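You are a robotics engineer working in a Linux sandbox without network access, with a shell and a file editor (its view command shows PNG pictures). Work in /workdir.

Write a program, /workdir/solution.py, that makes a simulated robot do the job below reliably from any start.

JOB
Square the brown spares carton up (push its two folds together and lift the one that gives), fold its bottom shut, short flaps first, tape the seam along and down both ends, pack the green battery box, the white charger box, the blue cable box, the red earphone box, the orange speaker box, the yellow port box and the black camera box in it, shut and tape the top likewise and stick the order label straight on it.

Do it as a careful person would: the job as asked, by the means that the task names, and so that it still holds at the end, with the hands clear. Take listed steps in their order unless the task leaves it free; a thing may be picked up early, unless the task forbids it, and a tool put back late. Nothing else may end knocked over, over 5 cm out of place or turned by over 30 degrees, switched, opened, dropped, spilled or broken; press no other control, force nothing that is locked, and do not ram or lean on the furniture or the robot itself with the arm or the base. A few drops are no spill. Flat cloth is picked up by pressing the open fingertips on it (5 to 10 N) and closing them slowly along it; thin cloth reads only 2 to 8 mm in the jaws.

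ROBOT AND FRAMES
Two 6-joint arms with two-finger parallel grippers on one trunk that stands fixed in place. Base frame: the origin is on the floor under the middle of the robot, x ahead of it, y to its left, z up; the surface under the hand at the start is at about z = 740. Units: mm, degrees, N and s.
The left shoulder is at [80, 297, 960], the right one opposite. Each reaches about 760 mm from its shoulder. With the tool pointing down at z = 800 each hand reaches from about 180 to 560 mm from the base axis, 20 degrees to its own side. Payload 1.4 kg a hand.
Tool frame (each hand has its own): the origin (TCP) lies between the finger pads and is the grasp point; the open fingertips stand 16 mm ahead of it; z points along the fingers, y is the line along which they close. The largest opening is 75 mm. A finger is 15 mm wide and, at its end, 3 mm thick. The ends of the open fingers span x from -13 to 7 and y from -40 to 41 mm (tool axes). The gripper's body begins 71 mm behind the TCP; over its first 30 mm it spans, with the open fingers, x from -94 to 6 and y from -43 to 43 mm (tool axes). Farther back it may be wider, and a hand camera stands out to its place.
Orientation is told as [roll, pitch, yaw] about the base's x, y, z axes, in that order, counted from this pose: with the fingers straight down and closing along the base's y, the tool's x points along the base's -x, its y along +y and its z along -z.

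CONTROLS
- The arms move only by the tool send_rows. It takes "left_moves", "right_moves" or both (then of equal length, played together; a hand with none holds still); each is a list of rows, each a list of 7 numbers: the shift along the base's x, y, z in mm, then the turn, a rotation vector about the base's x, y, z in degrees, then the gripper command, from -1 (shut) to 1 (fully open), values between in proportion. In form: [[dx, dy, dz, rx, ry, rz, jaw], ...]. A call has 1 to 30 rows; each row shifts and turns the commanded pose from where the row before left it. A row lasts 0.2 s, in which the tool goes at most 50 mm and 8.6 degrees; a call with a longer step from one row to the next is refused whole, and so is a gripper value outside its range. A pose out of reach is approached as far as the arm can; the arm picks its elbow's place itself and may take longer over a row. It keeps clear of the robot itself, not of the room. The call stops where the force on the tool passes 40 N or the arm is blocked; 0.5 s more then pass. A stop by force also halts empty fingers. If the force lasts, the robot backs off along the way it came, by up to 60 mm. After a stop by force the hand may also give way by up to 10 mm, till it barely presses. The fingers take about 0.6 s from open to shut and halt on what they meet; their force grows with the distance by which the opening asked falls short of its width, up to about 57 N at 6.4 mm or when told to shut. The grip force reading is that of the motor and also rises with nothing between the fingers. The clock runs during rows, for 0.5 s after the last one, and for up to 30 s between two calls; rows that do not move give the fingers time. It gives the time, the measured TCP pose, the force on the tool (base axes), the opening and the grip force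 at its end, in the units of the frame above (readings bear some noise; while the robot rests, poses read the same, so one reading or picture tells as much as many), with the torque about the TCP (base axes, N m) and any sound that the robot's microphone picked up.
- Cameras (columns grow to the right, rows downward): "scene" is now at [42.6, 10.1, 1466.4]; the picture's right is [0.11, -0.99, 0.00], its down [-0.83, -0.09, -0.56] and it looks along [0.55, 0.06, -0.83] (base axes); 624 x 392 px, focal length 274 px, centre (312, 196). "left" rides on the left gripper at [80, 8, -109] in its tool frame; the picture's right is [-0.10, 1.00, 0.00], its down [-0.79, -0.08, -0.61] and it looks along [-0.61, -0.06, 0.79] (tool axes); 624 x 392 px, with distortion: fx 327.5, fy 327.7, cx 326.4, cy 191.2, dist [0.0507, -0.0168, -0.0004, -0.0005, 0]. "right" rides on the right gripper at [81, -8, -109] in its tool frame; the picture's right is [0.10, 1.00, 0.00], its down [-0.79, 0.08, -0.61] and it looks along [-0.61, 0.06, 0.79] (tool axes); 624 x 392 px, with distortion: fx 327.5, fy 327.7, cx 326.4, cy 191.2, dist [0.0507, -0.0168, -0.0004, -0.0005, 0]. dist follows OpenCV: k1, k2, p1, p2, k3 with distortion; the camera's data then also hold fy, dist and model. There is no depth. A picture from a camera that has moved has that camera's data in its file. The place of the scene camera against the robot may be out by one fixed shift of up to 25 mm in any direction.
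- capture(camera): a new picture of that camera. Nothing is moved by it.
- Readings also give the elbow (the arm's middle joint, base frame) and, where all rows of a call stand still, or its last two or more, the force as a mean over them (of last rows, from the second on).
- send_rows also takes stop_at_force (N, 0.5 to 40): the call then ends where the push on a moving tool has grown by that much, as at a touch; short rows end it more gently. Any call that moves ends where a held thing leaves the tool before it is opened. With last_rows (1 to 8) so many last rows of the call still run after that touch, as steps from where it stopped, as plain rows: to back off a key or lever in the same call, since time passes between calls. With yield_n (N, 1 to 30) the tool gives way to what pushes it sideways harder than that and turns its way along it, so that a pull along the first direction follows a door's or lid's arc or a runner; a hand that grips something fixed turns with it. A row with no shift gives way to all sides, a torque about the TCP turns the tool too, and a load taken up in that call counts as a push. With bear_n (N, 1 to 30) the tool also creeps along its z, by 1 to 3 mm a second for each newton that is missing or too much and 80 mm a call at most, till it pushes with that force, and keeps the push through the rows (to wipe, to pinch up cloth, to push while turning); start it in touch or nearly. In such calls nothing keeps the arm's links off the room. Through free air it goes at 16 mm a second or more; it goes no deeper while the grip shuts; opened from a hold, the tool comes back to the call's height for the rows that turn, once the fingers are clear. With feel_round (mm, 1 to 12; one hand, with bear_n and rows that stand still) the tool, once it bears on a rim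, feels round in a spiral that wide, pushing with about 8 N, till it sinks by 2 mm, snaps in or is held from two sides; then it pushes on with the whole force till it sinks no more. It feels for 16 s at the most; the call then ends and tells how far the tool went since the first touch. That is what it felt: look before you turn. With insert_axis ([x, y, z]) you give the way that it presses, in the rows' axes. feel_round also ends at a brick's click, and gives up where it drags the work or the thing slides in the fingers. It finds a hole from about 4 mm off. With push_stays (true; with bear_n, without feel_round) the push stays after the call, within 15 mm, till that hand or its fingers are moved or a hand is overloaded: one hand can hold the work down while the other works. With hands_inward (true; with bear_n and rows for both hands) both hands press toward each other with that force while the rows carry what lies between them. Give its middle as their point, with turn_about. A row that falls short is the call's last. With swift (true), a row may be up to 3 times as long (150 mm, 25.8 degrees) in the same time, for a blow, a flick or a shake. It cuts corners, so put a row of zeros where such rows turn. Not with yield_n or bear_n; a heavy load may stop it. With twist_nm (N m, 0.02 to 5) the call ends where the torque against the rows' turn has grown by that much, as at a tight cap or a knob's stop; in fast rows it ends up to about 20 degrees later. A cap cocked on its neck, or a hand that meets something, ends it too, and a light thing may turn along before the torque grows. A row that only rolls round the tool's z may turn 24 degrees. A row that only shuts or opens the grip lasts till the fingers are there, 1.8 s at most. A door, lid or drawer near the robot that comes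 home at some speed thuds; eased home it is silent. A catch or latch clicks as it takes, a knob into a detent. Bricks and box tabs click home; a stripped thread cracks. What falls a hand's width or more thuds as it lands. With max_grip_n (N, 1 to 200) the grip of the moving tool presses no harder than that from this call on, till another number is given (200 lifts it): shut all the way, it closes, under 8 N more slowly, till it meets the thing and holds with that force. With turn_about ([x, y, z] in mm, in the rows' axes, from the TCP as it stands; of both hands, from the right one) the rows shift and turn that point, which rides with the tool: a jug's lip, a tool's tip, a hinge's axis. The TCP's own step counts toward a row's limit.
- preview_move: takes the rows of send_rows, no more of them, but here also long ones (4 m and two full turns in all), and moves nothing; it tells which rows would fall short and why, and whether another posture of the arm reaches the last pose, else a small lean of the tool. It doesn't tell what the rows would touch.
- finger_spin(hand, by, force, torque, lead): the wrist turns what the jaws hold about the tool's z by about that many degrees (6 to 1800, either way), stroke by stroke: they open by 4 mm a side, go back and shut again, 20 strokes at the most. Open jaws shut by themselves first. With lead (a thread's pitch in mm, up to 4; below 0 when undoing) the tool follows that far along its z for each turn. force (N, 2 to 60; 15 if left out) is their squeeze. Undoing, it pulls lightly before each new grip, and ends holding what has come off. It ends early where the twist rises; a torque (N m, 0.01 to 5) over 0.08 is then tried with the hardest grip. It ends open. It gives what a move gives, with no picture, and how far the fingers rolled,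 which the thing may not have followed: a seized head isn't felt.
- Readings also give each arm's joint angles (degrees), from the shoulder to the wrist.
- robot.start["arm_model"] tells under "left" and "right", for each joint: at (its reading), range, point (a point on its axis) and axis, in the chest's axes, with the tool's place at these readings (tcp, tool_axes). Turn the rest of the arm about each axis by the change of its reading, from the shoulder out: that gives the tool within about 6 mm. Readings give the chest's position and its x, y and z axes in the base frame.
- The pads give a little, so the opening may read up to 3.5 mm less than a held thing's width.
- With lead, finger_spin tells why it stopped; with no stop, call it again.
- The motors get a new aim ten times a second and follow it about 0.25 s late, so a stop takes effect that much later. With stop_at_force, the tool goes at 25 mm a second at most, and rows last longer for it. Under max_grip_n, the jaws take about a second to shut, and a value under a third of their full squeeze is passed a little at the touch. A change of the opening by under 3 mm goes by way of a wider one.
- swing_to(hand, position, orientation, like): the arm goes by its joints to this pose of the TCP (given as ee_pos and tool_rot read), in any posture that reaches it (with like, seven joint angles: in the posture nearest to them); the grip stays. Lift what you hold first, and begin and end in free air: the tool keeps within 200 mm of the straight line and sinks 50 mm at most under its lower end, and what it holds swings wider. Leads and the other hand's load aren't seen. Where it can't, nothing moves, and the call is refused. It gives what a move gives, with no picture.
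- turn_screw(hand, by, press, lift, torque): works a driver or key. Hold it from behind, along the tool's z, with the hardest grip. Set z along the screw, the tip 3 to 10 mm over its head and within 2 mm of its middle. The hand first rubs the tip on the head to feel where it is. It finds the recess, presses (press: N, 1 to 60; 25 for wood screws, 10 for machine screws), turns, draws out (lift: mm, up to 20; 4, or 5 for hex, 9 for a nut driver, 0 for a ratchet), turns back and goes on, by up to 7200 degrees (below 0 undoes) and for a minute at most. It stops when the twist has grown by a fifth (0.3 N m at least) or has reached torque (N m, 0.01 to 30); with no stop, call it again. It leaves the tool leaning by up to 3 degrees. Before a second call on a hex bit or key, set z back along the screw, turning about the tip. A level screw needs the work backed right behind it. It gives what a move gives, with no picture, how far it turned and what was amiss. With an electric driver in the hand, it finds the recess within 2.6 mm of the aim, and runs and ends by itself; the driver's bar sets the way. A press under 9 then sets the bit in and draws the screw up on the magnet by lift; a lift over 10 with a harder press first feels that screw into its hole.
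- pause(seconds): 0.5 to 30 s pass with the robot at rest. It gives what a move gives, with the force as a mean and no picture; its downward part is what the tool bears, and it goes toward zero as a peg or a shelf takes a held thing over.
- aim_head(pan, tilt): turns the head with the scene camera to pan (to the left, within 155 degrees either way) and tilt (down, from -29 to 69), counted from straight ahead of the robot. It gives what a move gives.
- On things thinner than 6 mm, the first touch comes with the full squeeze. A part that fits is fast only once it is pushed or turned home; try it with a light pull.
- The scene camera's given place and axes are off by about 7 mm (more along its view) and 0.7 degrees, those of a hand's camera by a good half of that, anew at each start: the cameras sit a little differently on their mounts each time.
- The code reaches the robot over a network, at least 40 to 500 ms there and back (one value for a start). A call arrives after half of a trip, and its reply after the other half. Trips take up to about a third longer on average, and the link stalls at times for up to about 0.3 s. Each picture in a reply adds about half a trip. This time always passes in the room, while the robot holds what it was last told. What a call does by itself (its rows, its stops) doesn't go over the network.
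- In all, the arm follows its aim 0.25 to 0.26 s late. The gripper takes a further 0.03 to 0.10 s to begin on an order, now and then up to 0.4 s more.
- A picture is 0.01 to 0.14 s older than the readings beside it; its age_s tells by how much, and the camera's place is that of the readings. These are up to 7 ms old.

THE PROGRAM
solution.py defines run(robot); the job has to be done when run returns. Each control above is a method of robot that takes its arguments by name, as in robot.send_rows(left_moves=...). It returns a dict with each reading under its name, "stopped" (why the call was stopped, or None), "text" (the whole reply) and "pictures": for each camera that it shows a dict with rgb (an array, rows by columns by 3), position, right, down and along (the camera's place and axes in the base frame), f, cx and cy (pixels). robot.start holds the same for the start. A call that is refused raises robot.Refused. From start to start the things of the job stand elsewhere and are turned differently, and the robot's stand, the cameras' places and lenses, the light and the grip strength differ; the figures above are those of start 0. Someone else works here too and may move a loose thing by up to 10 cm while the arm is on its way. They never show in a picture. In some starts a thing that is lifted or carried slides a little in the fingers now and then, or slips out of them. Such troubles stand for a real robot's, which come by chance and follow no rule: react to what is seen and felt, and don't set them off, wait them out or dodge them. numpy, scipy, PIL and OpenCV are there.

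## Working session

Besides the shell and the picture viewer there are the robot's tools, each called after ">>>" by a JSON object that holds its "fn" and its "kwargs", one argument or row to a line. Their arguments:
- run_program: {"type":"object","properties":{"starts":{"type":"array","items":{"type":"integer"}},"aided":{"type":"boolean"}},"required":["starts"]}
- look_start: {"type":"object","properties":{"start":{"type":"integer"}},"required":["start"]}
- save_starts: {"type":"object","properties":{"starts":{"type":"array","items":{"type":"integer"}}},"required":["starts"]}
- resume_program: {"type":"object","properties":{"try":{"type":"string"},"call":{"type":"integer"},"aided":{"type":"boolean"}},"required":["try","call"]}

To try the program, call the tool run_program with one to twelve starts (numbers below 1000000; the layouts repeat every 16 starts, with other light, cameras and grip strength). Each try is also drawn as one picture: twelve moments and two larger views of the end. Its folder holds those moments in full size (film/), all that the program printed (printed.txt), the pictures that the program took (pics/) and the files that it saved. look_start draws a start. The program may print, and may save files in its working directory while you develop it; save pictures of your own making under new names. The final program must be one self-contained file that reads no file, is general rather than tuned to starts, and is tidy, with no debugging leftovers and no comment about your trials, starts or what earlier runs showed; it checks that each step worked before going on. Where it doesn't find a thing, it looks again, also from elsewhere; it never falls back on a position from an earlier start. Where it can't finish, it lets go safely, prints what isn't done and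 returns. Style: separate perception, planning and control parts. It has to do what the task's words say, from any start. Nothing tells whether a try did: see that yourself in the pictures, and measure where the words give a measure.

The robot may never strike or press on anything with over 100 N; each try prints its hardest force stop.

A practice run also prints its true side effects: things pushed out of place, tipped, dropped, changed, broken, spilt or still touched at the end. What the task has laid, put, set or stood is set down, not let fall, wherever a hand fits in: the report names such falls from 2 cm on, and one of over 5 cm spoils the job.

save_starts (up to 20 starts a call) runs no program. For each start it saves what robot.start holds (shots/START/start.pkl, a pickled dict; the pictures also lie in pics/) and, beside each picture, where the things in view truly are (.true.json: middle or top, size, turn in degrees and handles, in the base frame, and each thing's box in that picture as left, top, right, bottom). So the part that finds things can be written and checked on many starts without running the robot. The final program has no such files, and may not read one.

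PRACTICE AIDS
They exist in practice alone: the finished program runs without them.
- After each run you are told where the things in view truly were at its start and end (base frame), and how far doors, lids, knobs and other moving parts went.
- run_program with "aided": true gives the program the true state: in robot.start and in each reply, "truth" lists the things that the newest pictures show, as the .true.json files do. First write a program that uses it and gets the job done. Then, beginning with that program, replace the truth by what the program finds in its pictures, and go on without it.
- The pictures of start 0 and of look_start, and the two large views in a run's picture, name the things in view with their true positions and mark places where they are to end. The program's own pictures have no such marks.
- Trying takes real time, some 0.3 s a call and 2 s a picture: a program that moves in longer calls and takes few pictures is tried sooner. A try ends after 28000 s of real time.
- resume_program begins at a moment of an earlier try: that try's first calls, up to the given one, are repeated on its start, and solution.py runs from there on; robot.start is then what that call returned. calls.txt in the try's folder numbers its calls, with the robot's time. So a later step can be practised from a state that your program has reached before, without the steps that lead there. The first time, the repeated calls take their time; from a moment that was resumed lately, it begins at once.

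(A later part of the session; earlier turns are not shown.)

```bash
cd /workdir && wc -l p/*.py && cat p/i_job.py
```

```text
   179 p/a_geometry.py
   183 p/b_robot.py
   182 p/c_things.py
   257 p/d_see.py
   212 p/e_find.py
   206 p/f_moves.py
   406 p/g_plan.py
   163 p/h_control.py
   598 p/i_job.py
  2386 total
# ======================================================================================================
# The job
# ======================================================================================================

class Worker:
    """The robot's plain skills: getting about, looking, and taking things up and putting them down."""

    HEAD_AIMS = ((-5, 58), (15, 55), (-25, 55))
    BOX_GRIP, FULL_GRIP = 30, 200

    def __init__(self, robot):
        self.rig, self.world = Rig(robot), World()
        self.arms = self.rig.arms
        self.planner = Planner(self.world, self.arms)
        self.tints, self.scene_slip = {}, Pose()
        self.taken_from = {}

    # ---- getting about

    def travel(self, rest=0, **goals):
        """Bring hands to aims through free air: together if they can, or else in the order given."""
        balls = {hand: arm.balls(arm.wanted, arm.width) for hand, arm in self.arms.items()}
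        paths = {}
        for hand, goal in goals.items():
            arm = self.arms[hand]
            if max(arm.aim.pose.gap(goal.pose)) > 0.5 or arm.aim.jaw != goal.jaw:
                paths[hand] = self.planner.route(hand, arm.wanted, goal, max(arm.width, goal.jaw), balls[OTHER[hand]])
                balls[hand] = arm.balls(paths[hand][-1], goal.jaw)
        for group in [paths] if len(paths) == 2 and self.planner.apart(paths) else [{hand: paths[hand]} for hand in paths]:
            self.rig.follow(group, {hand: goal.jaw for hand, goal in goals.items()}, rest)

    def go_alone(self, hand, goal):
        """Bring one hand to a halt at an aim, with the other at rest."""
        self.travel(3, **{OTHER[hand]: resting(OTHER[hand]), hand: goal})

    def rest(self):
        self.travel(3, **{hand: resting(hand) for hand in HANDS})

    def withdraw(self):
        """From wherever a step broke off: ease off, draw back, lay down what is held where it came from, and rest."""
        for hand, arm in self.arms.items():
            if arm.load.blocks and arm.width < 5:
                arm.load = Load()
            if not arm.load.blocks and arm.aim.jaw < arm.width - 1:
                self.rig.jaws(hand, min(arm.width + 12, OPEN))
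        self.rig.move(**{hand: Aim(arm.pose, arm.aim.jaw) for hand, arm in self.arms.items()})
        self.rig.move(speed=70, **{hand: self.planner.retreat(hand, arm.aim) for hand, arm in self.arms.items()})
        for hand in sorted(HANDS, key=lambda hand: len(self.arms[hand].load.blocks)):
            self.rig.anchor(hand)
            if self.arms[hand].load.blocks:
                self.put(hand, self.taken_from[hand])
            self.travel(3, **{hand: resting(hand)})

    # ---- looking

    def look(self, name):
        picture = self.rig.picture(name)
        if name in self.arms:
            arm = self.arms[name]
            camera = HandShot(picture, name, arm.mount, arm.lead, arm.width)
            camera.pose = camera.place(arm.errors)
        else:
            camera = Camera(picture)
            camera.pose = camera.pose @ self.scene_slip
        camera.tint = self.tints.get(name, camera.tint)
        return camera.without([part for hand, arm in self.arms.items() if hand != name for part in arm.kin.parts(arm.angles, arm.width)])

    def look_from_rest(self):
        self.rest()
        return [self.look(name) for name in ("scene", *HANDS)]

    def look_closely(self, hand, target, distance):
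        self.go_alone(hand, self.planner.view(hand, target, distance))
        return self.look(hand)

    def look_round(self, hands=HANDS):
        """Pictures of the table, one by one as they are needed: by the head, and then from over each part of it."""
        self.rest()
        yield self.look("scene")
        for hand in hands:
            for x, y in ((-170, 330), (50, 330), (30, 60), (-200, 60)):
                yield self.look_closely(hand, self.world.table((x, y * SIDE[hand], 0)), 420)

    def calibrate(self):
        """Find the flat carton and the table, and by them the errors of the arms and the cameras."""
        world = self.world
        self.rest()
        self.scene_slip = Pose()
        for pan, tilt in self.HEAD_AIMS:
            self.rig.aim_head(pan, tilt)
            scene = self.look("scene")
            scene.tint = self.tints["scene"] = table_tint(scene)
            ground = find_flat_carton(scene)
            if ground is not None:
                break
        else:
            raise Failed("the flat carton is not to be seen")
        world.carton, world.table = Carton.lying(ground, Carton.FLAT), find_table(scene)
        world.board = find_board(scene, world.table)
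        shots = {hand: [] for hand in HANDS}
        for hand in HANDS:
            for view in self.planner.calibration_views(hand):
                self.go_alone(hand, view)
                shots[hand].append(self.look(hand))
            self.tints[hand] = card_tint(shots[hand], ground)
            for shot in shots[hand]:
                shot.tint = self.tints[hand]
        calibration = Calibration(scene, shots, ground, world.table)
        trace("calibration", [len(s) for s in shots.values()], calibration.quality, calibration)
        if calibration.quality < 0.75:
            raise Failed("the pictures of the carton do not agree")
        ground, world.table, place, errors = calibration.unpack(calibration.x)
        world.carton, self.scene_slip = Carton.lying(ground, Carton.FLAT), calibration.first[2].inv() @ place
        for hand, arm in self.arms.items():
            arm.correct(errors[hand])

    def seek(self, what, find, hands=HANDS):
        """What find makes of the first picture round the table in which it finds anything."""
        for camera in self.look_round(hands):
            found = find(camera)
            if found:
                return found
        raise Failed(f"{what} is not to be seen")

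    def seek_gun(self):
        near = self.world.table @ Pose((-100, -250, Gun.LYING))
        self.world.gun = self.seek("the tape gun", lambda camera: find_gun(
            [camera.without(self.world.carton.parts())], near, 260, range(-40, 131, 8)), HANDS[::-1])

    def seek_label(self):
        near, leaflet = self.world.table @ level(100, -300, Label.FEEDER_HIGH, -40), World.leaflet(self.world.board).corners
        self.world.feeder = self.seek("the label", lambda camera: find_label(camera.without([leaflet]), near, 160, range(-60, 61, 5)), ["right"])

    def seek_boxes(self, names):
        def find(camera):
            self.world.boxes.update(find_boxes(camera, self.world, [name for name in names if name not in self.world.boxes]))
            return all(name in self.world.boxes for name in names)
        self.seek("a box", find)

    def box(self, name):
        """A box on the table, which is looked for if its place is not known."""
        if name not in self.world.boxes:
            self.seek_boxes([name])
        return self.world.boxes[name]

    def see_box(self, hand, expected, reach):
        """Note where a hand's camera shows a box that is expected before it.  Returns the box, or None."""
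        score, box = find_box(self.look(hand), expected, reach)
        trace("box", (score, box))
        self.world.boxes[box.name] = box
        if score < 0.45:
            del self.world.boxes[box.name]
        return self.world.boxes.get(box.name)

    def see_carton(self, *guesses):
        """Find the carton, which is much like one of the guesses.  Returns the pictures."""
        cameras, guesses = self.look_from_rest(), list(guesses or [self.world.carton])
        wider = guesses + [Carton(guess.pose.moved(0, 0, turn), corner, guess.flaps).on_table()
                           for guess in guesses for turn, corner in ((0, 70), (0, 50), (55, guess.corner), (-55, guess.corner))]
        for first, tried, reach in ((0, guesses, 120), (0, wider, 200), (1, wider, 200), (2, wider, 200)):
            carton = find_carton(cameras[first:] + cameras[:first], tried, reach)
            if carton is not None:
                self.world.carton = carton
                return cameras
        raise Failed("the carton is not to be seen as it should be")

    def check_carton(self):
        """Make sure that the carton is still where it was last seen."""
        carton = find_carton([self.look("scene")], [self.world.carton], 120)
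        if carton is not None and np.linalg.norm(carton.pose.p - self.world.carton.pose.p) > 15:
            raise Failed("the carton has moved")

    # ---- taking and putting

    def take(self, hand, way, width, load, grip):
        """Go down a way, grip a thing of that width at its end, and lift it."""
        self.rig.move(speed=70, rest=1, **{hand: way})
        if abs(self.rig.jaws(hand, 0.0, grip) - width) > 8:
            self.rig.jaws(hand, way[-1].jaw)
            raise Failed(f"the {hand} hand has missed its grasp")
        trace("took", hand, width)
        self.arms[hand].load, self.taken_from[hand] = load, way
        self.rig.move(speed=90, **{hand: [way[-1].shifted(UP * 15).opened(0), way[0].opened(0)]})

    def put(self, hand, way):
        """Carry what is held to the start of a way, set it down at its end, and come back open."""
        shut = [aim.opened(0) for aim in way]
        self.travel(**{hand: shut[0]})
        self.rig.move(speed=100, **{hand: shut[1:-1] + [shut[-1].shifted(UP * 10)]})
        self.rig.move(speed=25, **{hand: shut[-1].shifted(-UP)})
        trace("put", hand)
        self.arms[hand].load = Load()
        self.rig.move(rest=3, **{hand: [shut[-1], shut[-1], way[-1]]})
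        self.rig.move(speed=100, **{hand: way[-2::-1]})

    def take_box(self, name, plan):
        """Take up a box as plan(box) tells.  Returns that plan, or None if there is none."""
        for _ in range(4):
            planned = self.box(name)
            chosen = plan(planned)
            if chosen is None:
                return None
            hand, grasp, *_ = chosen
            self.go_alone(hand, reaching(planned, grasp)[0])
            box = self.see_box(hand, planned, 30)
            if box and max(box.pose.gap(planned.pose)) < 15:
                del self.world.boxes[name]
                self.take(hand, reaching(box, grasp), box_width(box, grasp), box_load(box, grasp), self.BOX_GRIP)
                return chosen
        raise Failed(f"the {name} box is never where it was seen")

    def take_gun(self, grasp):
        """Take up the gun with the right hand."""
        self.travel(3, right=reaching_gun(self.world.gun, grasp)[0])
        cameras = [self.look(name).without(self.world.carton.parts()) for name in ("scene", "right")]
        gun = find_gun(cameras, self.world.gun, 20, (-4, 0, 4))
        moved = gun is None or max(gun.gap(self.world.gun)) > 15
        self.world.gun = None
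        if moved:
            raise Failed("the gun has moved")
        self.take("right", reaching_gun(gun, grasp), Gun.HANDLE, gun_load(grasp), self.FULL_GRIP)

    def put_gun(self, grasp, place):
        self.put("right", reaching_gun(place, grasp))
        self.world.gun = place


class Job(Worker):
    """The steps of the job.  Each one checks its outcome, and can be begun again if it fails."""

    TRIES = 3

    def __init__(self, robot):
        super().__init__(robot)
        self.work = self.gun_home = self.gun_parking = None

    def steps(self):
        def closing(end):
            return [(f"fold the short flaps of the {end}", self.fold_short), (f"turn the {end}'s seam to the gun", self.turn_seam),
                    ("lay the tape gun ready", lambda: self.move_gun(self.gun_parking)), (f"shut and tape the {end}", self.tape)]
        return [("calibrate the arms and cameras", self.calibrate), ("find the things", self.survey), ("clear the place of work", self.clear),
                ("square the carton up", self.square), ("stand the carton bottom up", partial(self.stand, -1)), *closing("bottom"),
                ("stand the carton upright", partial(self.stand, 1)),
                *[(f"pack the {name} box", partial(self.pack, name)) for name in Planner.STOWAGE], *closing("top"),
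                ("stick the label on", self.label), ("put the tape gun back", lambda: self.move_gun(self.gun_home))]

    def run(self):
        steps = self.steps()
        for index, (name, step) in enumerate(steps):
            if trace("step", self, index, name): continue
            try:
                self.attempt(step)
            except Failed as trouble:
                print(f"Stopped, as {trouble}. Not done: {'; '.join(name for name, _ in steps[index:])}.")
                return
        print("The order is packed, taped and labelled.")

    def attempt(self, step):
        for tries_left in range(self.TRIES - 1, -1, -1):
            try:
                return step()
            except Failed as trouble:
                trace("failed", trouble)
                self.withdraw()
                if not tries_left:
                    raise
            if self.work is not None:
                self.see_carton()
                self.seek_gun()

    # ---- getting ready

    def survey(self):
        self.rest()
        self.world.board = find_board(self.look("scene"), self.world.table)
        self.seek_gun()
        self.seek_label()
        self.seek_boxes(Box.SIZES)
        self.work, self.gun_home = self.planner.work_place(), self.world.gun
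        self.gun_parking = self.planner.gun_parking(self.work)

    def zones(self):
        """The room on the table that has to stay clear of boxes."""
        zones = Planner.work_zones(self.work) + [Block(self.planner.open_carton().pose, (265, 200, 200))]
        zones += [Block(block.pose, block.size + 20) for block in Gun.blocks(self.gun_parking)]
        return zones + Planner.squaring_zones(self.planner.flat_place(), self.work)

    def clear(self):
        """Move each box that would be in the way, or could not be reached once the carton stands."""
        for box in sorted(self.world.boxes.values(), key=lambda box: box.pose.p[0]):
            self.attempt(partial(self.clear_away, box.name))

    def clear_away(self, name):
        zones = self.zones()
        for _ in range(4):
            box, later = self.box(name), self.planner.foreseen(name, self.gun_parking)
            if Solids(zones).clearance(box.balls) > 0 and later.within_reach(box) or not self.shift(box, zones, later):
                return

    def shift(self, box, zones, later):
        """Put a box in a better place, or draw it nearer.  Returns whether there was any way to."""
        trace("shifting", box)
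        chosen = self.take_box(box.name, lambda box: self.planner.restaging(box, zones, later))
        if chosen:
            hand, _, place, way = chosen
            self.put(hand, way)
        else:
< truncated lines 319-329 >
... self.rig.pause(0.5)
        self.see_box(hand, place, 120)
        return True

    def slide(self, hand, on_top, start, end):
        """Draw a thing over the table with the fingertips."""
        self.rig.move(speed=40, **{hand: [on_top(start, 0, 10), on_top(start, 1), on_top(start, 4), on_top(start, 4)]})
        self.rig.move(speed=40, rest=1, **{hand: on_top(end, 4).pushing(2 * unit(end - start) - 4 * UP)})
        trace("slid", hand)
        self.rig.move(speed=70, **{hand: [on_top(end), on_top(end, 0, 45)]})

    # ---- squaring and turning the carton

    def make_room(self):
        """Draw the flat carton away from the gun, if it lies too close to it."""
        for _ in range(3):
            place = self.planner.flat_place()
            if self.world.carton.corner > 12 or place.gap(self.world.carton.ground)[0] < 1:
                return
            on_top, start, end = self.planner.carton_slide(place)
            self.go_alone("left", on_top(start, 0, 45))
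            self.slide("left", on_top, start, end)
            self.see_carton()

    def square(self):
        self.make_room()
        carton = self.world.carton
        (first, last, brace, cage), rating = self.planner.squaring(carton.ground)
        trace("squaring", brace.args, cage.args, carton.ground.inv()(first.p), rating)
        if rating < -3:
            raise Failed("the hands have no room at the carton's folds")
        if carton.corner < 60:
            self.push_folds(first, last, brace, cage)
            begin, top = 95, 135
        else:
            last, begin, top = first, carton.corner - 5, 142
            self.go_alone("right", cage(last, begin, 0, 0, 0, 45))
            self.rig.move(right=cage(last, begin))
        # The card springs back, so it is bent well past square and held there.
        self.rig.move(speed=60, right=[cage(last, corner, np.interp(corner, (95, 125), (3, 0)), np.interp(corner, (100, 140), (8, 4)))
                                       for corner in np.linspace(begin, top, 5)])
        trace("overbent", "right")
        self.rig.pause(20)
        self.rig.move(speed=60, right=[cage(last, top - back, 0, max(3 - back / 12, 0)) for back in range(10, 51, 10)]
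                      + [cage(last, top - 50, 0, 0, 30, 50)])
        self.world.carton = Carton.lying(last @ first.inv() @ carton.ground, 90)
        self.see_carton(*[Carton.lying(self.world.carton.ground, corner) for corner in (90, 65, 35, Carton.FLAT)])
        if abs(self.world.carton.corner - 92) > 9:
            raise Failed("the carton does not stay square")

    def push_folds(self, first, last, brace, cage):
        """Push the flat carton's folds together, and lift the one that gives until the walls stand."""
        def squeeze(*states, ground=first, high=0.0, rest=0):
            self.rig.move(speed=50, turn=20, rest=rest, left=[brace(ground, max(corner, begin), force, 0, high) for corner, force in states],
                          right=[cage(ground, max(corner, begin), force) for corner, force in states])
            trace("squeezed", *HANDS)
        begin = self.world.carton.corner
        self.travel(2, left=brace(first, begin, 0, 8, 50), right=cage(first, begin, 0, 0, 12, 60))
        self.check_carton()
        self.rig.move(speed=80, left=brace(first, begin, 0, 7, 12), right=cage(first, begin, 0, 0, 12, 10))
        self.rig.move(speed=30, left=brace(first, begin, 0, 3), right=cage(first, begin, 0, 0, 12))
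        trace("down", *HANDS)
        squeeze((2, 3), (2, 3), (2, 6), (2, 6), rest=1)
        if begin < 12:
            squeeze((6, 10), (12, 12), (12, 16), (12, 20), (12, 24), rest=4)
        if max(np.linalg.norm(arm.miss) for arm in self.arms.values()) > 30:
            raise Failed("the fingers have slipped off the carton's folds")
        squeeze(*[state for state in ((16, 22), (22, 18), (30, 12), (40, 9), (50, 6), (60, 5)) if state[0] > begin])
        squeeze((60, 5), high=20)
        squeeze((70, 4), (80, 4), (95, 3.5), ground=last, high=20)
        held = cage(last, 95, 3, 8)
        self.rig.move(left=[self.arms["left"].aim, brace(last, 95, 0, 25, 40), brace(last, 95, 0, 130, 150)], right=held)

    def stand(self, up):
        """Turn the carton over between the fingertips until its top points up (1) or down (-1)."""
        for _ in range(6):
            carton = self.world.carton
            standing, askew = carton.pose.R[2, 2] * up > 0.5, abs(carton.across.yaw) > 28
            sheared = standing and up < 0 and abs(carton.corner - 90) > 6
            if standing and not askew and not sheared:
                return
            goal = self.planner.open_carton().pose if up > 0 and carton.pose.R[2, 2] > -0.5 else self.work
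            move, jaw = (swivelling, 70) if standing or askew else (tumbling, 0)
            frames = move(carton, goal.p)
            self.carry(frames, jaw, 10 if sheared else 7)
            held = frames[0][0].inv() @ carton.pose
            guesses = [carton.at(frames[-1][0] @ Pose(R=rot_y(more)) @ held).on_table() for more in (0, -90, 90)]
            self.world.carton = guesses[0]
            self.see_carton(*guesses[:2 if carton.flaps.max() < 60 else 3])
        raise Failed("the carton does not come to stand as it should")

    def carry(self, frames, jaw, force):
        """Pinch the carton by its short walls and take it through frames."""
        pinches = self.planner.pinches(frames, jaw)

        def ways(*states):
            return {hand: [pinch(*state) for state in states] for hand, pinch in pinches.items()}
        first, last = frames[0], frames[-1]
        self.travel(2, **{hand: way[0] for hand, way in ways((*first, 0, 35)).items()})
        self.check_carton()
        self.rig.move(speed=35, **ways((*first, 0, 8), (*first, 0, 2), (*first, 2), (*first, 4), (*first, force), (*first, force)))
        trace("pinched", *HANDS)
        if (self.arms["right"].miss - self.arms["left"].miss) @ first[0].R[:, 1] > 30:
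            raise Failed("the fingers have missed the carton's walls")
        self.rig.move(speed=80, turn=20, **ways(*[(*frame, force) for frame in frames]))
        trace("carried", *HANDS)
        self.rig.move(speed=45, **ways((*last, 2), (*last, 0, 4), (*last, 0, 35)))

    # ---- shutting and taping an end

    def fold_short(self):
        """Fold the short flaps in, well past shut, and hold them there so that they come to rest shut."""
        lid = self.world.carton.lid
        folds = self.planner.short_folds(lid)

        def ways(states):
            return {hand: [fold(lid, *state) for state in states] for hand, fold in folds.items()}
        self.travel(2, **{hand: way[0] for hand, way in ways(SHORT_FOLD).items()})
        self.check_carton()
        self.rig.move(speed=65, **ways(SHORT_FOLD))
        trace("overbent", *HANDS)
        self.rig.pause(12)
        self.rig.move(speed=100, **ways(SHORT_RELEASE))
        standing, self.world.carton = self.world.carton, self.world.carton.folded(90, 90, 0, 0)
        self.see_carton(self.world.carton, standing)
        if self.world.carton.flaps[standing.upper][:2].min() < 60:
            raise Failed("the short flaps do not stay down")

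    def turn_seam(self):
        """Draw the carton by a long flap to where the gun can be run over it."""
        for _ in range(3):
            carton = self.world.carton
            goal = Pose((*self.work.p[:2], carton.lid.p[2]), self.work.R)
            far, turn = carton.lid.gap(goal)
            if far < 25 and turn < 7:
                return
            lids = [carton.lid.toward(goal, share) for share in np.linspace(0, 1, 5)]
            grip = self.planner.flap_grip(lids)
            self.go_alone("left", grip(lids[0], 45, 50))
            self.rig.move(speed=80, left=grip(lids[0], 0, 50))
            if self.rig.jaws("left", 0.0, self.FULL_GRIP) > 0.7:
                trace("flap", "left")
                self.rig.move(speed=60, turn=20, rest=1, left=[grip(lid) for lid in lids])
                self.world.carton = carton.at(goal @ carton.lid.inv() @ carton.pose)
            self.rig.jaws("left", 50)
            self.rig.move(left=self.arms["left"].aim.shifted(UP * 50))
            self.see_carton(self.world.carton, carton)
        raise Failed("the carton does not follow its flap")

    def move_gun(self, place):
        for _ in range(3):
            far, turn = self.world.gun.gap(place)
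            if far < 20 and turn < 8:
                return
            grasp, _ = self.planner.carry_grasp([self.world.gun, place])
            self.take_gun(grasp)
            self.put_gun(grasp, place)
            self.seek_gun()
        raise Failed("the gun does not come to lie in its place")

    def fold_long(self, lid):
        """Fold both long flaps down, and leave the left hand holding them.  Returns that hand's aim."""
        folds = self.planner.long_folds(lid)
        self.travel(2, **{hand: fold(lid, 0, 0, 40) for hand, fold in folds.items()})
        self.check_carton()
        self.rig.move(speed=60, **{hand: fold(lid, 0, 0, 8) for hand, fold in folds.items()})
        forces = dict.fromkeys(HANDS, 4.0)
        for angle in (8, 20, 35, 50, 65, 80, 90):
            self.rig.move(speed=50, **{hand: fold(lid, angle, forces[hand], 4) for hand, fold in folds.items()})
            trace("long", angle, *HANDS)
            forces = {hand: np.clip(forces[hand] + 0.8 * arm.lacking(unit(arm.aim.push)), 2, 10) for hand, arm in self.arms.items()}
        if max(arm.miss[2] for arm in self.arms.values()) > 15:
            raise Failed("the long flaps do not go down")
        self.world.carton = self.world.carton.folded(90, 90, 90, 90)
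        straddle = partial(straddling, folds["left"].args[-1], lid)
        self.rig.move(speed=40, rest=2, left=[straddle(*state) for state in STRADDLE])
        off = self.arms["right"].aim.pushing((0, 0, 0))
        self.rig.move(speed=80, right=[off, off.shifted(lid.R @ (0, -60, 40))])
        trace("held", "left")
        return self.arms["left"].aim

    def tape(self):
        lid = self.world.carton.lid
        grasp, _ = self.planner.tape_grasp(lid, [self.world.gun])
        steady = self.planner.steady(lid)

        def stroke(states):
            return [taping(grasp, lid, *state) for state in states]

        def holding(*pushes):
            return [hold.pushing(hold.push + lid.R[:, 0] * push) for push in pushes]
        hold = self.fold_long(lid)
        self.take_gun(grasp)
        self.travel(right=stroke(TAPE_APPROACH)[0])
        self.rig.move(speed=60, rest=1, right=stroke(TAPE_APPROACH))
        trace("stroke", lid, "near")
        self.rig.move(rest=2, right=stroke(TAPE_STICK), left=holding(1, 2, 3))
        trace("stroke", lid, "stuck")
        self.rig.move(speed=35, right=stroke(TAPE_UP), left=holding(3, 1, 0))
        trace("stroke", lid, "up")
        if "rip" not in self.rig.heard:
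            raise Failed("the tape has not taken on the carton")
        # The tape now holds the flaps, so the left hand can make way for the gun.
        aside = [hold.pushing(-UP * 3), hold.shifted(lid.R @ (-5, 0, 12)), hold.shifted(lid.R @ (-20, 80, 20)),
                 steady().shifted(lid.R @ (-40, 40, 25)), steady().shifted(UP * 12)]
        self.rig.move(speed=100, left=aside)
        self.rig.move(speed=40, left=[steady(2), steady(6), steady(10)])
        self.rig.move(speed=60, right=stroke(TAPE_ALONG))
        trace("stroke", lid, "along")
        self.rig.move(speed=30, right=stroke(TAPE_ROUND), left=steady(14))
        trace("stroke", lid, "round")
        self.rig.move(speed=35, right=stroke(TAPE_DOWN), left=[steady(14, -1), steady(14, -2), steady(14, -3)])
        trace("stroke", lid, "down")
        for aim in stroke(TAPE_CUT):
            self.rig.move(turn=15, right=aim)
            if "snap" in self.rig.heard:
                break
        trace("stroke", lid, "cut")
        self.rig.move(speed=50, right=stroke(TAPE_LEAVE), left=steady(14))
        self.rig.move(speed=80, left=[steady(), *aside[:2:-1]])
        self.travel(left=resting("left"))
        self.put_gun(grasp, self.gun_parking)
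        cameras, lid = self.see_carton(), self.world.carton.lid
        end = Carton.LONG / 2 + Carton.CARD
        shares = [tape_share(cameras, lid(np.linspace(*line, 40))) for line in (((-115, 0, 0), (115, 0, 0)), ((-end, 0, -6), (-end, 0, -32)))]
        trace("taped", shares)
        if min(shares) < 0.85:
            raise Failed("the tape does not cover the seam")

    # ---- packing and labelling

    def pack(self, name):
        for _ in range(4):
            chosen = self.take_box(name, self.planner.packing)
            if chosen or not self.shift(self.box(name), [], self.planner):
                break
        if chosen is None:
            raise Failed(f"the {name} box cannot be taken as it lies")
        hand, _, place, way = chosen
        self.check_carton()
        self.put(hand, way)
        self.rig.pause(0.5)
        score, box = find_box(self.look(hand), place, 30)
        trace("packed", (score, box), self.world.carton.lid.inv()(box.pose.p))
        self.world.packed[name] = place.at(self.world.carton.lid.inv() @ place.pose)

    def label(self):
        label = find_label(self.look_closely("right", self.world.feeder.p, 300), self.world.feeder, 110, range(-30, 31, 3))
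        if label is None:
            raise Failed("the label is not on its feeder")
        self.world.feeder = label
        place, hold, dab = self.planner.label_moves(self.world.carton.lid)

        def way(frame, states):
            return [hold(frame, *state) for state in states]
        self.travel(right=way(label, LABEL_APPROACH)[0])
        self.rig.move(speed=80, right=way(label, LABEL_APPROACH[:2]))
        self.rig.move(speed=30, rest=1, right=way(label, LABEL_APPROACH[2:]))
        trace("round label", "right")
        self.rig.move(rest=3, right=way(label, LABEL_LIFT[:1]))
        self.rig.move(speed=80, right=way(label, LABEL_LIFT))
        self.travel(2, right=way(place, LABEL_LAY)[0], left=dab(45, 60, 60))
        self.check_carton()
        self.rig.move(speed=40, right=way(place, LABEL_LAY))
        self.rig.move(speed=50, rest=2, left=[dab(42, 0, 22), dab(42, 0, 1), dab(42, 0, 0, 5)])
        leaving = way(place, LABEL_LEAVE)
        self.rig.move(speed=40, rest=3, right=[leaving[0].opened(0), leaving[0]])
        self.rig.move(speed=30, right=leaving)
        self.travel(right=resting("right"))
        last = (42, 0)
        for spot in LABEL_DABS:
            self.rig.move(speed=70, rest=1, left=[dab(*last), dab(*last, 12), dab(*spot, 12), dab(*spot), dab(*spot, 0, 5)])
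            last = spot
        self.rig.move(speed=70, left=[dab(*last), dab(*last, 60)])
        stuck = find_label(self.see_carton()[0], place, 40, range(-30, 31, 3))
        if stuck is None or abs(wrap(stuck.yaw - self.world.carton.lid.yaw, 180)) > 8:
            raise Failed("the label does not lie straight on the carton")


def run(robot):
    Job(robot).run()
```

```bash
cd /workdir && cat p/f_moves.py && cat p/c_things.py
```

```text
# ======================================================================================================
# Planning: the shapes of the hands' moves
#
# Each function gives one aim.  Its first arguments are the planner's to choose, and the last ones tell
# how far the move has got.
# ======================================================================================================

def viewing(roll, pitch, yaw, distance, target):
    """With a target in the part of the hand's picture that the fingers leave free."""
    R = from_rpy(roll, pitch, yaw)
    return Aim(Pose(target - R @ (EYE + unit((-0.42, 0, 0.9)) * distance), R), OPEN)


def resting(hand):
    """Out of the way, and watching the place of work."""
    return viewing(38 * SIDE[hand], -16, -107 * SIDE[hand], 545, vec(440, 0, 850))


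CAGE = 48.0


def rising_fold(corner):
    """Where the fold that gives is at a corner angle, and the direction from there to the other fold."""
    fold = vec(0, -Carton.LONG / 2 - Carton.WIDE * cos(corner), Carton.CARD + Carton.WIDE * sin(corner))
    return fold, unit(vec(0, Carton.LONG / 2, Carton.CARD) - fold)


def bracing(pitch, ground, corner, force=0.0, gap=0.0, high=0.0):
    """The left fingertips against the fold that stays down: on the table, or so high on the wall above it."""
    R = ground.R @ from_rpy(-np.interp(corner, (40, 60, 95), (20, 30, 38)), pitch, 0)
    inset = high * cos(corner) / sin(corner) if corner > 45 else 0.0
    push = -force * rising_fold(corner)[1] * (1, 1, 0) - UP * (0.0 if high else 1.5)
    return touch(ground((0, Carton.LONG / 2 + 5 + gap - inset, high)), R, ground.R @ push)


def caging(pitch, lean, ground, corner, force=0.0, down=0.0, gap=0.0, high=0.0):
    """The open right hand over the fold that gives, with its outer finger behind that fold."""
    fold, inward = rising_fold(corner)
    lean = np.interp(corner, (12, 30, 90, 140), (lean, 24, 24, 14))
    depth = np.interp(corner, (0, 30), (4, CAGE * sin(lean) - 4))
    out = max((Carton.CARD - depth * cos(corner)) / sin(corner), -0.4 * depth) if corner > 30 else -2.0
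    return touch(ground(fold + (0, -out - gap, high - depth)), ground.R @ from_rpy(lean, pitch, 0),
                 ground.R @ inward * force - UP * down, CAGE, -1)


def pinching(hand, jaw, lean, first, last, frame, turned=0.0, force=0.0, gap=0.0):
    """Fingertips on a short wall.  They turn with the carton from their first pitch on, but not beyond the last.

    Shut jaws hold the carton behind its middle, so that its own weight turns it over.  Open ones lie side by
    side on the wall, which holds it level and square.
    """
    side = SIDE[hand]
    R = frame.R @ from_rpy(-side * lean, min(first, last - turned), 0) @ rot_z(side * 90 if jaw else 0)
    middle, outward = ((0, 0, 25), vec(0, side, 0)) if jaw else ((-36, 0, 5), vec(0, side, -0.04 * side))
    return touch(frame(middle + outward * (Carton.LONG / 2 + 6 + gap)), R, force * (0.06 * UP - frame.R @ outward), jaw)


def tumbling(carton, goal):
    """The carton's frames, each with its turn, as it goes over forward, just clear of the table, and on to a place."""
    start = carton.across
    corners = start.inv()(np.vstack(carton.parts()))
    frames = []
    for turned in range(0, 91, 10):
        frame = start.toward(level(*goal), min(turned / 80, 1)) @ Pose(R=rot_y(turned))
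        lift = np.interp(turned, (0, 10, 60, 80, 90), (0, 7, 12, 7, -1))
        frames.append((frame.shifted(UP * (TABLE + lift - frame(corners)[:, 2].min())), turned))
    return frames


def swivelling(carton, goal):
    """The carton's frames as it is lifted and turned about the vertical, till its long walls face the robot."""
    start = carton.across
    end = level(*goal[:2], start.p[2])
    return [(start.toward(end, share).shifted(UP * lift), 0)
            for share, lift in ((0, 0), (0, 6), (0.2, 6), (0.4, 6), (0.6, 6), (0.8, 6), (1, 6), (1, -1))]


def folding(hinge, R, radius, angle, force=0.0, gap=0.0):
    """Fingertips on the outside of a flap.  The hinge's frame is level, with y outward."""
    outward = hinge.R @ (0, cos(angle), sin(angle))
    return touch(hinge((0, -radius * sin(angle), radius * cos(angle))) + outward * gap, R, -force * outward)


def folding_short(hand, tilt, lid, *state):
    """On the short flap at the hand's own side.  The lid's x points to the right."""
    side = SIDE[hand]
    hinge = lid @ level(-side * Carton.LONG / 2, 0, -1.5 * Carton.CARD, 90 * side)
    return folding(hinge, lid.R @ rot_x(tilt) @ from_rpy(0, -22, 90 - 90 * side), 63, *state)


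SHORT_FOLD = ((0, 0, 50), (0, 0, 25), (20, 1, 16), (40, 2, 11), (65, 3, 8), (90, 3, 6), (110, 3, 8), (130, 3, 10), (147, 3, 11))
SHORT_RELEASE = ((120, 1, 9), (90, 0, 8), (60, 0, 30), (35, 0, 50))


def folding_long(hand, lean, pitch, lid, angle, *state):
    """On the long flap at the hand's own side.  The lid's x points away from the robot."""
    side = SIDE[hand]
    hinge = lid @ level(HOLD_AT, side * Carton.WIDE / 2, -0.5 * Carton.CARD, 90 - 90 * side)
    radius = 66 if hand == "left" else np.interp(angle, (40, 90), (62, 50))
    return folding(hinge, lid.R @ from_rpy(-side * lean, pitch, 0), radius, angle, *state)


HOLD_AT = -50.0


def straddling(pitch, lid, jaw, lean, force):
    """The left hand with one fingertip on its own long flap, and the other one opening out over the seam."""
    return touch(lid((HOLD_AT, 21, 0.5)), lid.R @ from_rpy(-lean, pitch, 0), -UP * force, jaw, 1)


STRADDLE = ((19, 25, 6), (38, 25, 6), (38, 25, 6), (38, 0, 6), (38, 0, 9), (38, 0, 12))


def steadying(lean, pitch, lid, down=0.0, along=0.0):
    """The left fingertips on the lid, beside the way of the tape."""
    return touch(lid((10, 60, 3)), lid.R @ from_rpy(-lean, pitch, 0), lid.R @ (along, 0, -down))


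def gripping_flap(side, pitch, lid, high=0.0, jaw=0.0):
    """The jaws over the edge of a long flap that stands up."""
    return Aim(lid @ Pose((0, side * (Carton.WIDE + Carton.CARD) / 2, Carton.FLAP - 15 + high), from_rpy(0, pitch, 0)), jaw)


def gun_grasp(pitch, turn):
    """The tool's pose in the gun's frame.  Taping needs the turn of 180, which has the camera over the roll."""
    return Pose((-50, -18, -3), from_rpy(0, -pitch, 0) @ rot_z(turn))


def reaching_gun(gun, grasp):
    """The aims over the gun's handle and round it."""
    return [Aim((gun @ grasp).shifted(UP * high), 48) for high in (90, 0)]


def taping(grasp, lid, along, high, lean, push_along=0.0, push_up=0.0):
    """The gun upright over the seam, leaning toward the robot, with its roller's axle at a place in the lid's frame."""
    R = lid.R @ axes_along((0, -1, 0), (sin(lean), 0, -cos(lean)))
    gun = Pose(lid((along, 0, high)) - R @ Gun.ROLLER, R)
    return Aim(gun @ grasp, 0.0, lid.R @ (push_along, 0, push_up), grasp.inv()(Gun.ROLLER))


TAPE_APPROACH = ((165, 54, 22), (160, -51, 15), (143, -51, 15))
TAPE_STICK = ((136, -51, 15, -2), (136, -51, 15, -4), (136, -51, 15, -5))
TAPE_UP = ((136, -8, 18, -5), (136, 0, 20, -2), (135, 8, 21, -1), (128, 15, 22, 0, -1), (115, 15, 22, 0, -3), (82, 12, 22, 0, -6))
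TAPE_ALONG = ((60, 12, 26, -1, -6), (-100, 12, 38, -1, -6))
TAPE_ROUND = ((-116, 12, 41, -1, -3), (-127, 12, 43, -1, -1), (-140, 8, 45, -1, 0), (-144, -12, 47, 0, -0.5))
TAPE_DOWN = ((-136, -16, 47, 2), (-136, -16, 47, 4), (-136, -58, 47, 5, -1))
TAPE_CUT = tuple((-136, -58, lean, 5) for lean in (41, 36, 31, 26, 20))
TAPE_LEAVE = ((-138, -58, 30), (-160, -58, 25), (-165, 50, 25))


def box_grasp(box, turn, pitch):
    """The tool's pose in a box's frame."""
    half = box.size[2] / 2
    high = max(half - 17, 3 + 8 * sin(abs(pitch)) - half)
    return touch(rot_z(turn) @ (7 * sin(pitch), 0, high), from_rpy(0, -pitch, turn)).pose


def box_width(box, grasp):
    """How wide a box is for the fingers."""
    along, across = np.abs(grasp.R[:2, 1])
    return min((box.size[0] + 16 * across) / max(along, 1e-6), (box.size[1] + 16 * along) / max(across, 1e-6))


def reaching(box, grasp, room=22.0):
    """The aims over a box and round it."""
    aim = Aim(box.pose @ grasp, min(box_width(box, grasp) + room, OPEN))
    return [aim.shifted(UP * 40 - aim.pose.R[:, 2] * 30), aim]


def lowering(first, last, box, grasp, lid):
    """The way of a held box into the open carton: down the middle, and then over to its place.

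    The hand leans toward the robot, by the first angle over the flaps and by the last one at the place.
    """
    along, across, high = lid.inv()(box.pose.p)
    over = Carton.FLAP + 20 + box.size[2] / 2 - high
    way = []
    for inward, up, lean in ((1, over, first), (1, 0.6 * over, 0.65 * first), (0.7, 50, max(last, 0.3 * first)), (0, 36, last), (0, 0, last)):
        shift = lid.R @ (-0.14 * along * inward, (0.5 * lean - 0.8 * across) * inward, up + box.size[1] / 2 * sin(lean))
        way.append(Aim(Pose(box.pose.p + shift, from_rotvec(lid.R[:, 0] * lean) @ box.pose.R) @ grasp, box_width(box, grasp) + 8))
    return way


def sliding(R, point, force=0.0, high=0.0):
    """Fingertips on top of a thing, to draw it over the table."""
    return touch(point + UP * (3 + high), R, -UP * force)


def holding_label(skew, label, dip, high=0.0, along=0.0, back=0.0, jaw=0.0):
    """The jaws, nearly level, round the near end of the label."""
    R = label.R @ rot_y(dip) @ rot_z(skew) @ from_rpy(0, -90, 0) @ rot_z(-90)
    return touch(label((along - 41, -14, high)) - R[:, 2] * back, R, jaw=jaw)


LABEL_APPROACH = ((15, 70, 0, 50, 26), (15, -5, 0, 50, 26), (15, -2, 0, 0, 26))
LABEL_LIFT = ((15, 6), (15, 30), (8, 110, -30))
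LABEL_LAY = ((5, 90), (10, 55, 12), (15, 40, 9), (22, 25, 4))
LABEL_DABS = ((20, 0), (-2, 0), (-24, 0), (-46, 0), (-46, -25), (-46, 25), (46, 25), (46, -25))
LABEL_LEAVE = ((30, 18, 3, 0, 14), (30, 18, 3, 25, 14), (30, 30, 3, 45, 14))


def dabbing(lean, pitch, label, along, across, high=0.0, force=0.0):
    """The left fingertips on the label."""
    return touch(label((along, across, 3 + high)), label.R @ from_rpy(-lean, pitch, 0), -UP * force)


# ======================================================================================================
# Models of the things
# ======================================================================================================

class Carton:
    """A tube of four walls with four flaps at either end.

    Its frame sits in the middle of the tube, with x along the long walls and z along the tube.  The flap
    angles (0 straight on, 90 shut) are those of the +z end and then of the -z end, each in the order
    +x, -x (short flaps), +y, -y (long flaps).  The corner angle is 90 once the tube is square.
    """

    LONG, WIDE, HIGH, CARD, FLAP, SLOT = 240.0, 170.0, 101.0, 3.5, 85.0, 7.0
    LID, FLAT = (HIGH + CARD) / 2, 2.2

    def __init__(self, pose, corner=90.0, flaps=np.zeros(8)):
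        self.pose, self.corner, self.flaps = pose, corner, np.array(flaps, float)

    @classmethod
    def lying(cls, ground, corner, flaps=np.zeros(8)):
        """On one long wall, whose middle is at the frame ground, with the tube along that frame's x."""
        middle = (0, -cls.WIDE / 2 * cos(corner), cls.CARD + cls.WIDE / 2 * sin(corner))
        return cls(ground @ Pose(middle, axes_along((1, 0, 0), (0, 1, 0))), corner, flaps)

    @property
    def ground(self):
        """The frame under the long wall on which it lies."""
        middle = self.across((0, self.WIDE / 2 * cos(self.corner), 0))
        return level(*middle[:2], TABLE, self.across.yaw)

    @property
    def across(self):
        """The level frame in its middle, with y along the long walls and to the left."""
        return level(*self.pose.p, 20 + wrap(self.pose.yaw + 70, 180))

    @property
    def lid(self):
        """The level frame on its upper end as that would be when shut, with x along the seam and to the right."""
        return self.across.moved(0, 0, -90).shifted(UP * self.LID)

    @property
    def upper(self):
        """Which of the flaps are those of its upper end."""
        return slice(0, 4) if self.pose.R[2, 2] > 0 else slice(4, 8)

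    def at(self, pose):
        return Carton(pose, self.corner, self.flaps)

    def folded(self, *upper):
        carton = self.at(self.pose)
        carton.flaps[self.upper] = upper
        return carton

    def on_table(self):
        return self.at(self.pose.shifted(UP * (TABLE - np.vstack(self.parts())[:, 2].min())))

    def panels(self):
        """The four walls and then the eight flaps."""
        across = vec(-cos(self.corner), sin(self.corner), 0) * self.WIDE / 2
        along = vec(self.LONG / 2, 0, 0)
        short, long = (self.WIDE, self.HIGH / 2 - self.CARD), (self.LONG, self.HIGH / 2)
        sides = [(along, 90 - self.corner, *short), (-along, 270 - self.corner, *short), (across, 90, *long), (-across, -90, *long)]
        walls, flaps = [], [None] * 8
        for k, (middle, outward, width, hinge) in enumerate(sides):
            wall = self.pose @ Pose(middle, rot_z(outward))
            walls.append(Block(wall @ Pose((self.CARD / 2, 0, 0)), (self.CARD, width, 2 * hinge)))
            for index, end in ((k, 1), (k + 4, -1)):
                bend = rot_y(-end * self.flaps[index])
                centre = (self.CARD / 2, 0, end * hinge) + bend[:, 2] * end * self.FLAP / 2
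                flaps[index] = Block(wall @ Pose(centre, bend), (self.CARD, width - self.SLOT, self.FLAP))
        return walls + flaps

    def parts(self):
        return [panel.corners for panel in self.panels()]

    def creases(self):
        """The ends of the creases and slots that show on the upper side of the flat carton."""
        panels = self.panels()
        short, long = panels[0], panels[2]
        lines = [wall.pose(wall.size / 2 * [(1, -0.95, end), (1, 0.95, end)]) for wall in (short, long) for end in (-1, 1)]
        return lines + [short.pose(short.size / 2 * [(1, 1, 0.1 * end), (1, 1, 2.7 * end)]) for end in (-1, 1)]


class Box(Block):
    """One of the boxes to be packed, with x along its long side."""

    SIZES = {"green": (72, 54, 18), "white": (62, 46, 34), "blue": (76, 40, 24), "red": (58, 52, 28),
             "orange": (56, 44, 26), "yellow": (52, 42, 20), "black": (48, 38, 22)}

    def __init__(self, name, pose, size=None):
        super().__init__(pose, self.SIZES[name] if size is None else size)
        self.name = name

    def at(self, pose):
        return Box(self.name, pose, self.size)

    @property
    def top(self):
        return self.pose.p + UP * self.size[2] / 2


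class Gun:
    """The tape gun.  Lying on its side, its x runs from the handle to the roller and its z is up."""

    LYING, HANDLE, WEIGHT = 29.0, 24.0, 4.1
    ROLLER, MASS_CENTRE = vec(140, -57, 0), vec(15, -10, -4)

    @staticmethod
    def blocks(pose):
        """The handle, the roll and the head."""
        return [span(pose, (-155, -27), (-30, -6), (-14, 14)), span(pose, (-21, 87), (-49, 59), (-29, 27)),
                span(pose, (70, 165), (-72, -20), (-29, 29))]

    @classmethod
    def parts(cls, pose):
        """The coloured parts: the handle and the roll."""
        roll = [(33 + 54 * cos(a), 5 + 54 * sin(a), z) for a in range(0, 360, 15) for z in (-24, 24)]
        return [cls.blocks(pose)[0].corners, pose(roll)]


class Label:
    """The order label, with x along it, from the end that stands out of its feeder."""

    SIZE, FEEDER_HIGH = vec(114, 76, 0.4), 75.0

    @classmethod
    def parts(cls, pose):
        return [Block(pose, cls.SIZE).corners]

    @classmethod
    def feeder(cls, pose):
        return span(pose, (-35, 90), (-62, 62), (-cls.FEEDER_HIGH, -1))


class World:
    """What is known of the work place.  The table's frame is on its top, the board's under the middle of its foot.

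    The boxes that are packed are placed in the frame of the carton's lid.
    """

    TABLE_SIZE = vec(650, 1000, 24)

    def __init__(self):
        self.table = self.board = self.gun = self.feeder = self.carton = None
        self.boxes, self.packed = {}, {}

    @classmethod
    def top(cls, table):
        return Block(table.shifted(-UP * cls.TABLE_SIZE[2] / 2), cls.TABLE_SIZE)

    @classmethod
    def tiles(cls, table):
        """The room in which boxes may lie on the table, in small parts."""
        xs, ys = (np.linspace(-size / 2, size / 2, 7) for size in cls.TABLE_SIZE[:2])
        return [span(table, x, y, (0, 35)).corners for x in zip(xs, xs[1:]) for y in zip(ys, ys[1:])]

    def on_table(self, points):
        """How far points keep from the table's edge."""
        return (self.TABLE_SIZE[:2] / 2 - np.abs(self.table.inv()(points)[..., :2])).min()

    @staticmethod
    def leaflet(board, high=300):
        return span(board @ Pose(R=rot_y(36)), (0, 4), (-210, 210), (0, high))

    def room(self):
        """All that stands fast, but for the table: the robot's plate and post, the walls and the cupboard."""
        blocks = [span(Pose(), (-100, 162), (-400, 400), (860, 895)), span(Pose(), (-100, -28), (-37, 37), (860, 1500))]
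        if self.table is not None:
            blocks += [span(self.table, (-900, 900), (-900, -505), (-700, 1500)), span(self.table, (-150, 900), (520, 1500), (-700, 70)),
                       span(self.table, (-150, 900), (720, 1500), (0, 220)), self.leaflet(self.board)]
        return blocks

    def obstacles(self, *but):
        """Everything that a hand has to keep clear of, but for the things named."""
        groups = {name: [box] for name, box in self.boxes.items()}
        groups["table"] = [span(Pose(), (0, 1200), (-900, 900), (0, TABLE))] if self.table is None else [self.top(self.table)]
        groups["gun"] = [] if self.gun is None else Gun.blocks(self.gun)
        groups["feeder"] = [] if self.feeder is None else [Label.feeder(self.feeder)]
        groups["carton"] = [] if self.carton is None else self.carton.panels()
        return self.room() + [block for name, blocks in groups.items() if name not in but for block in blocks]
```

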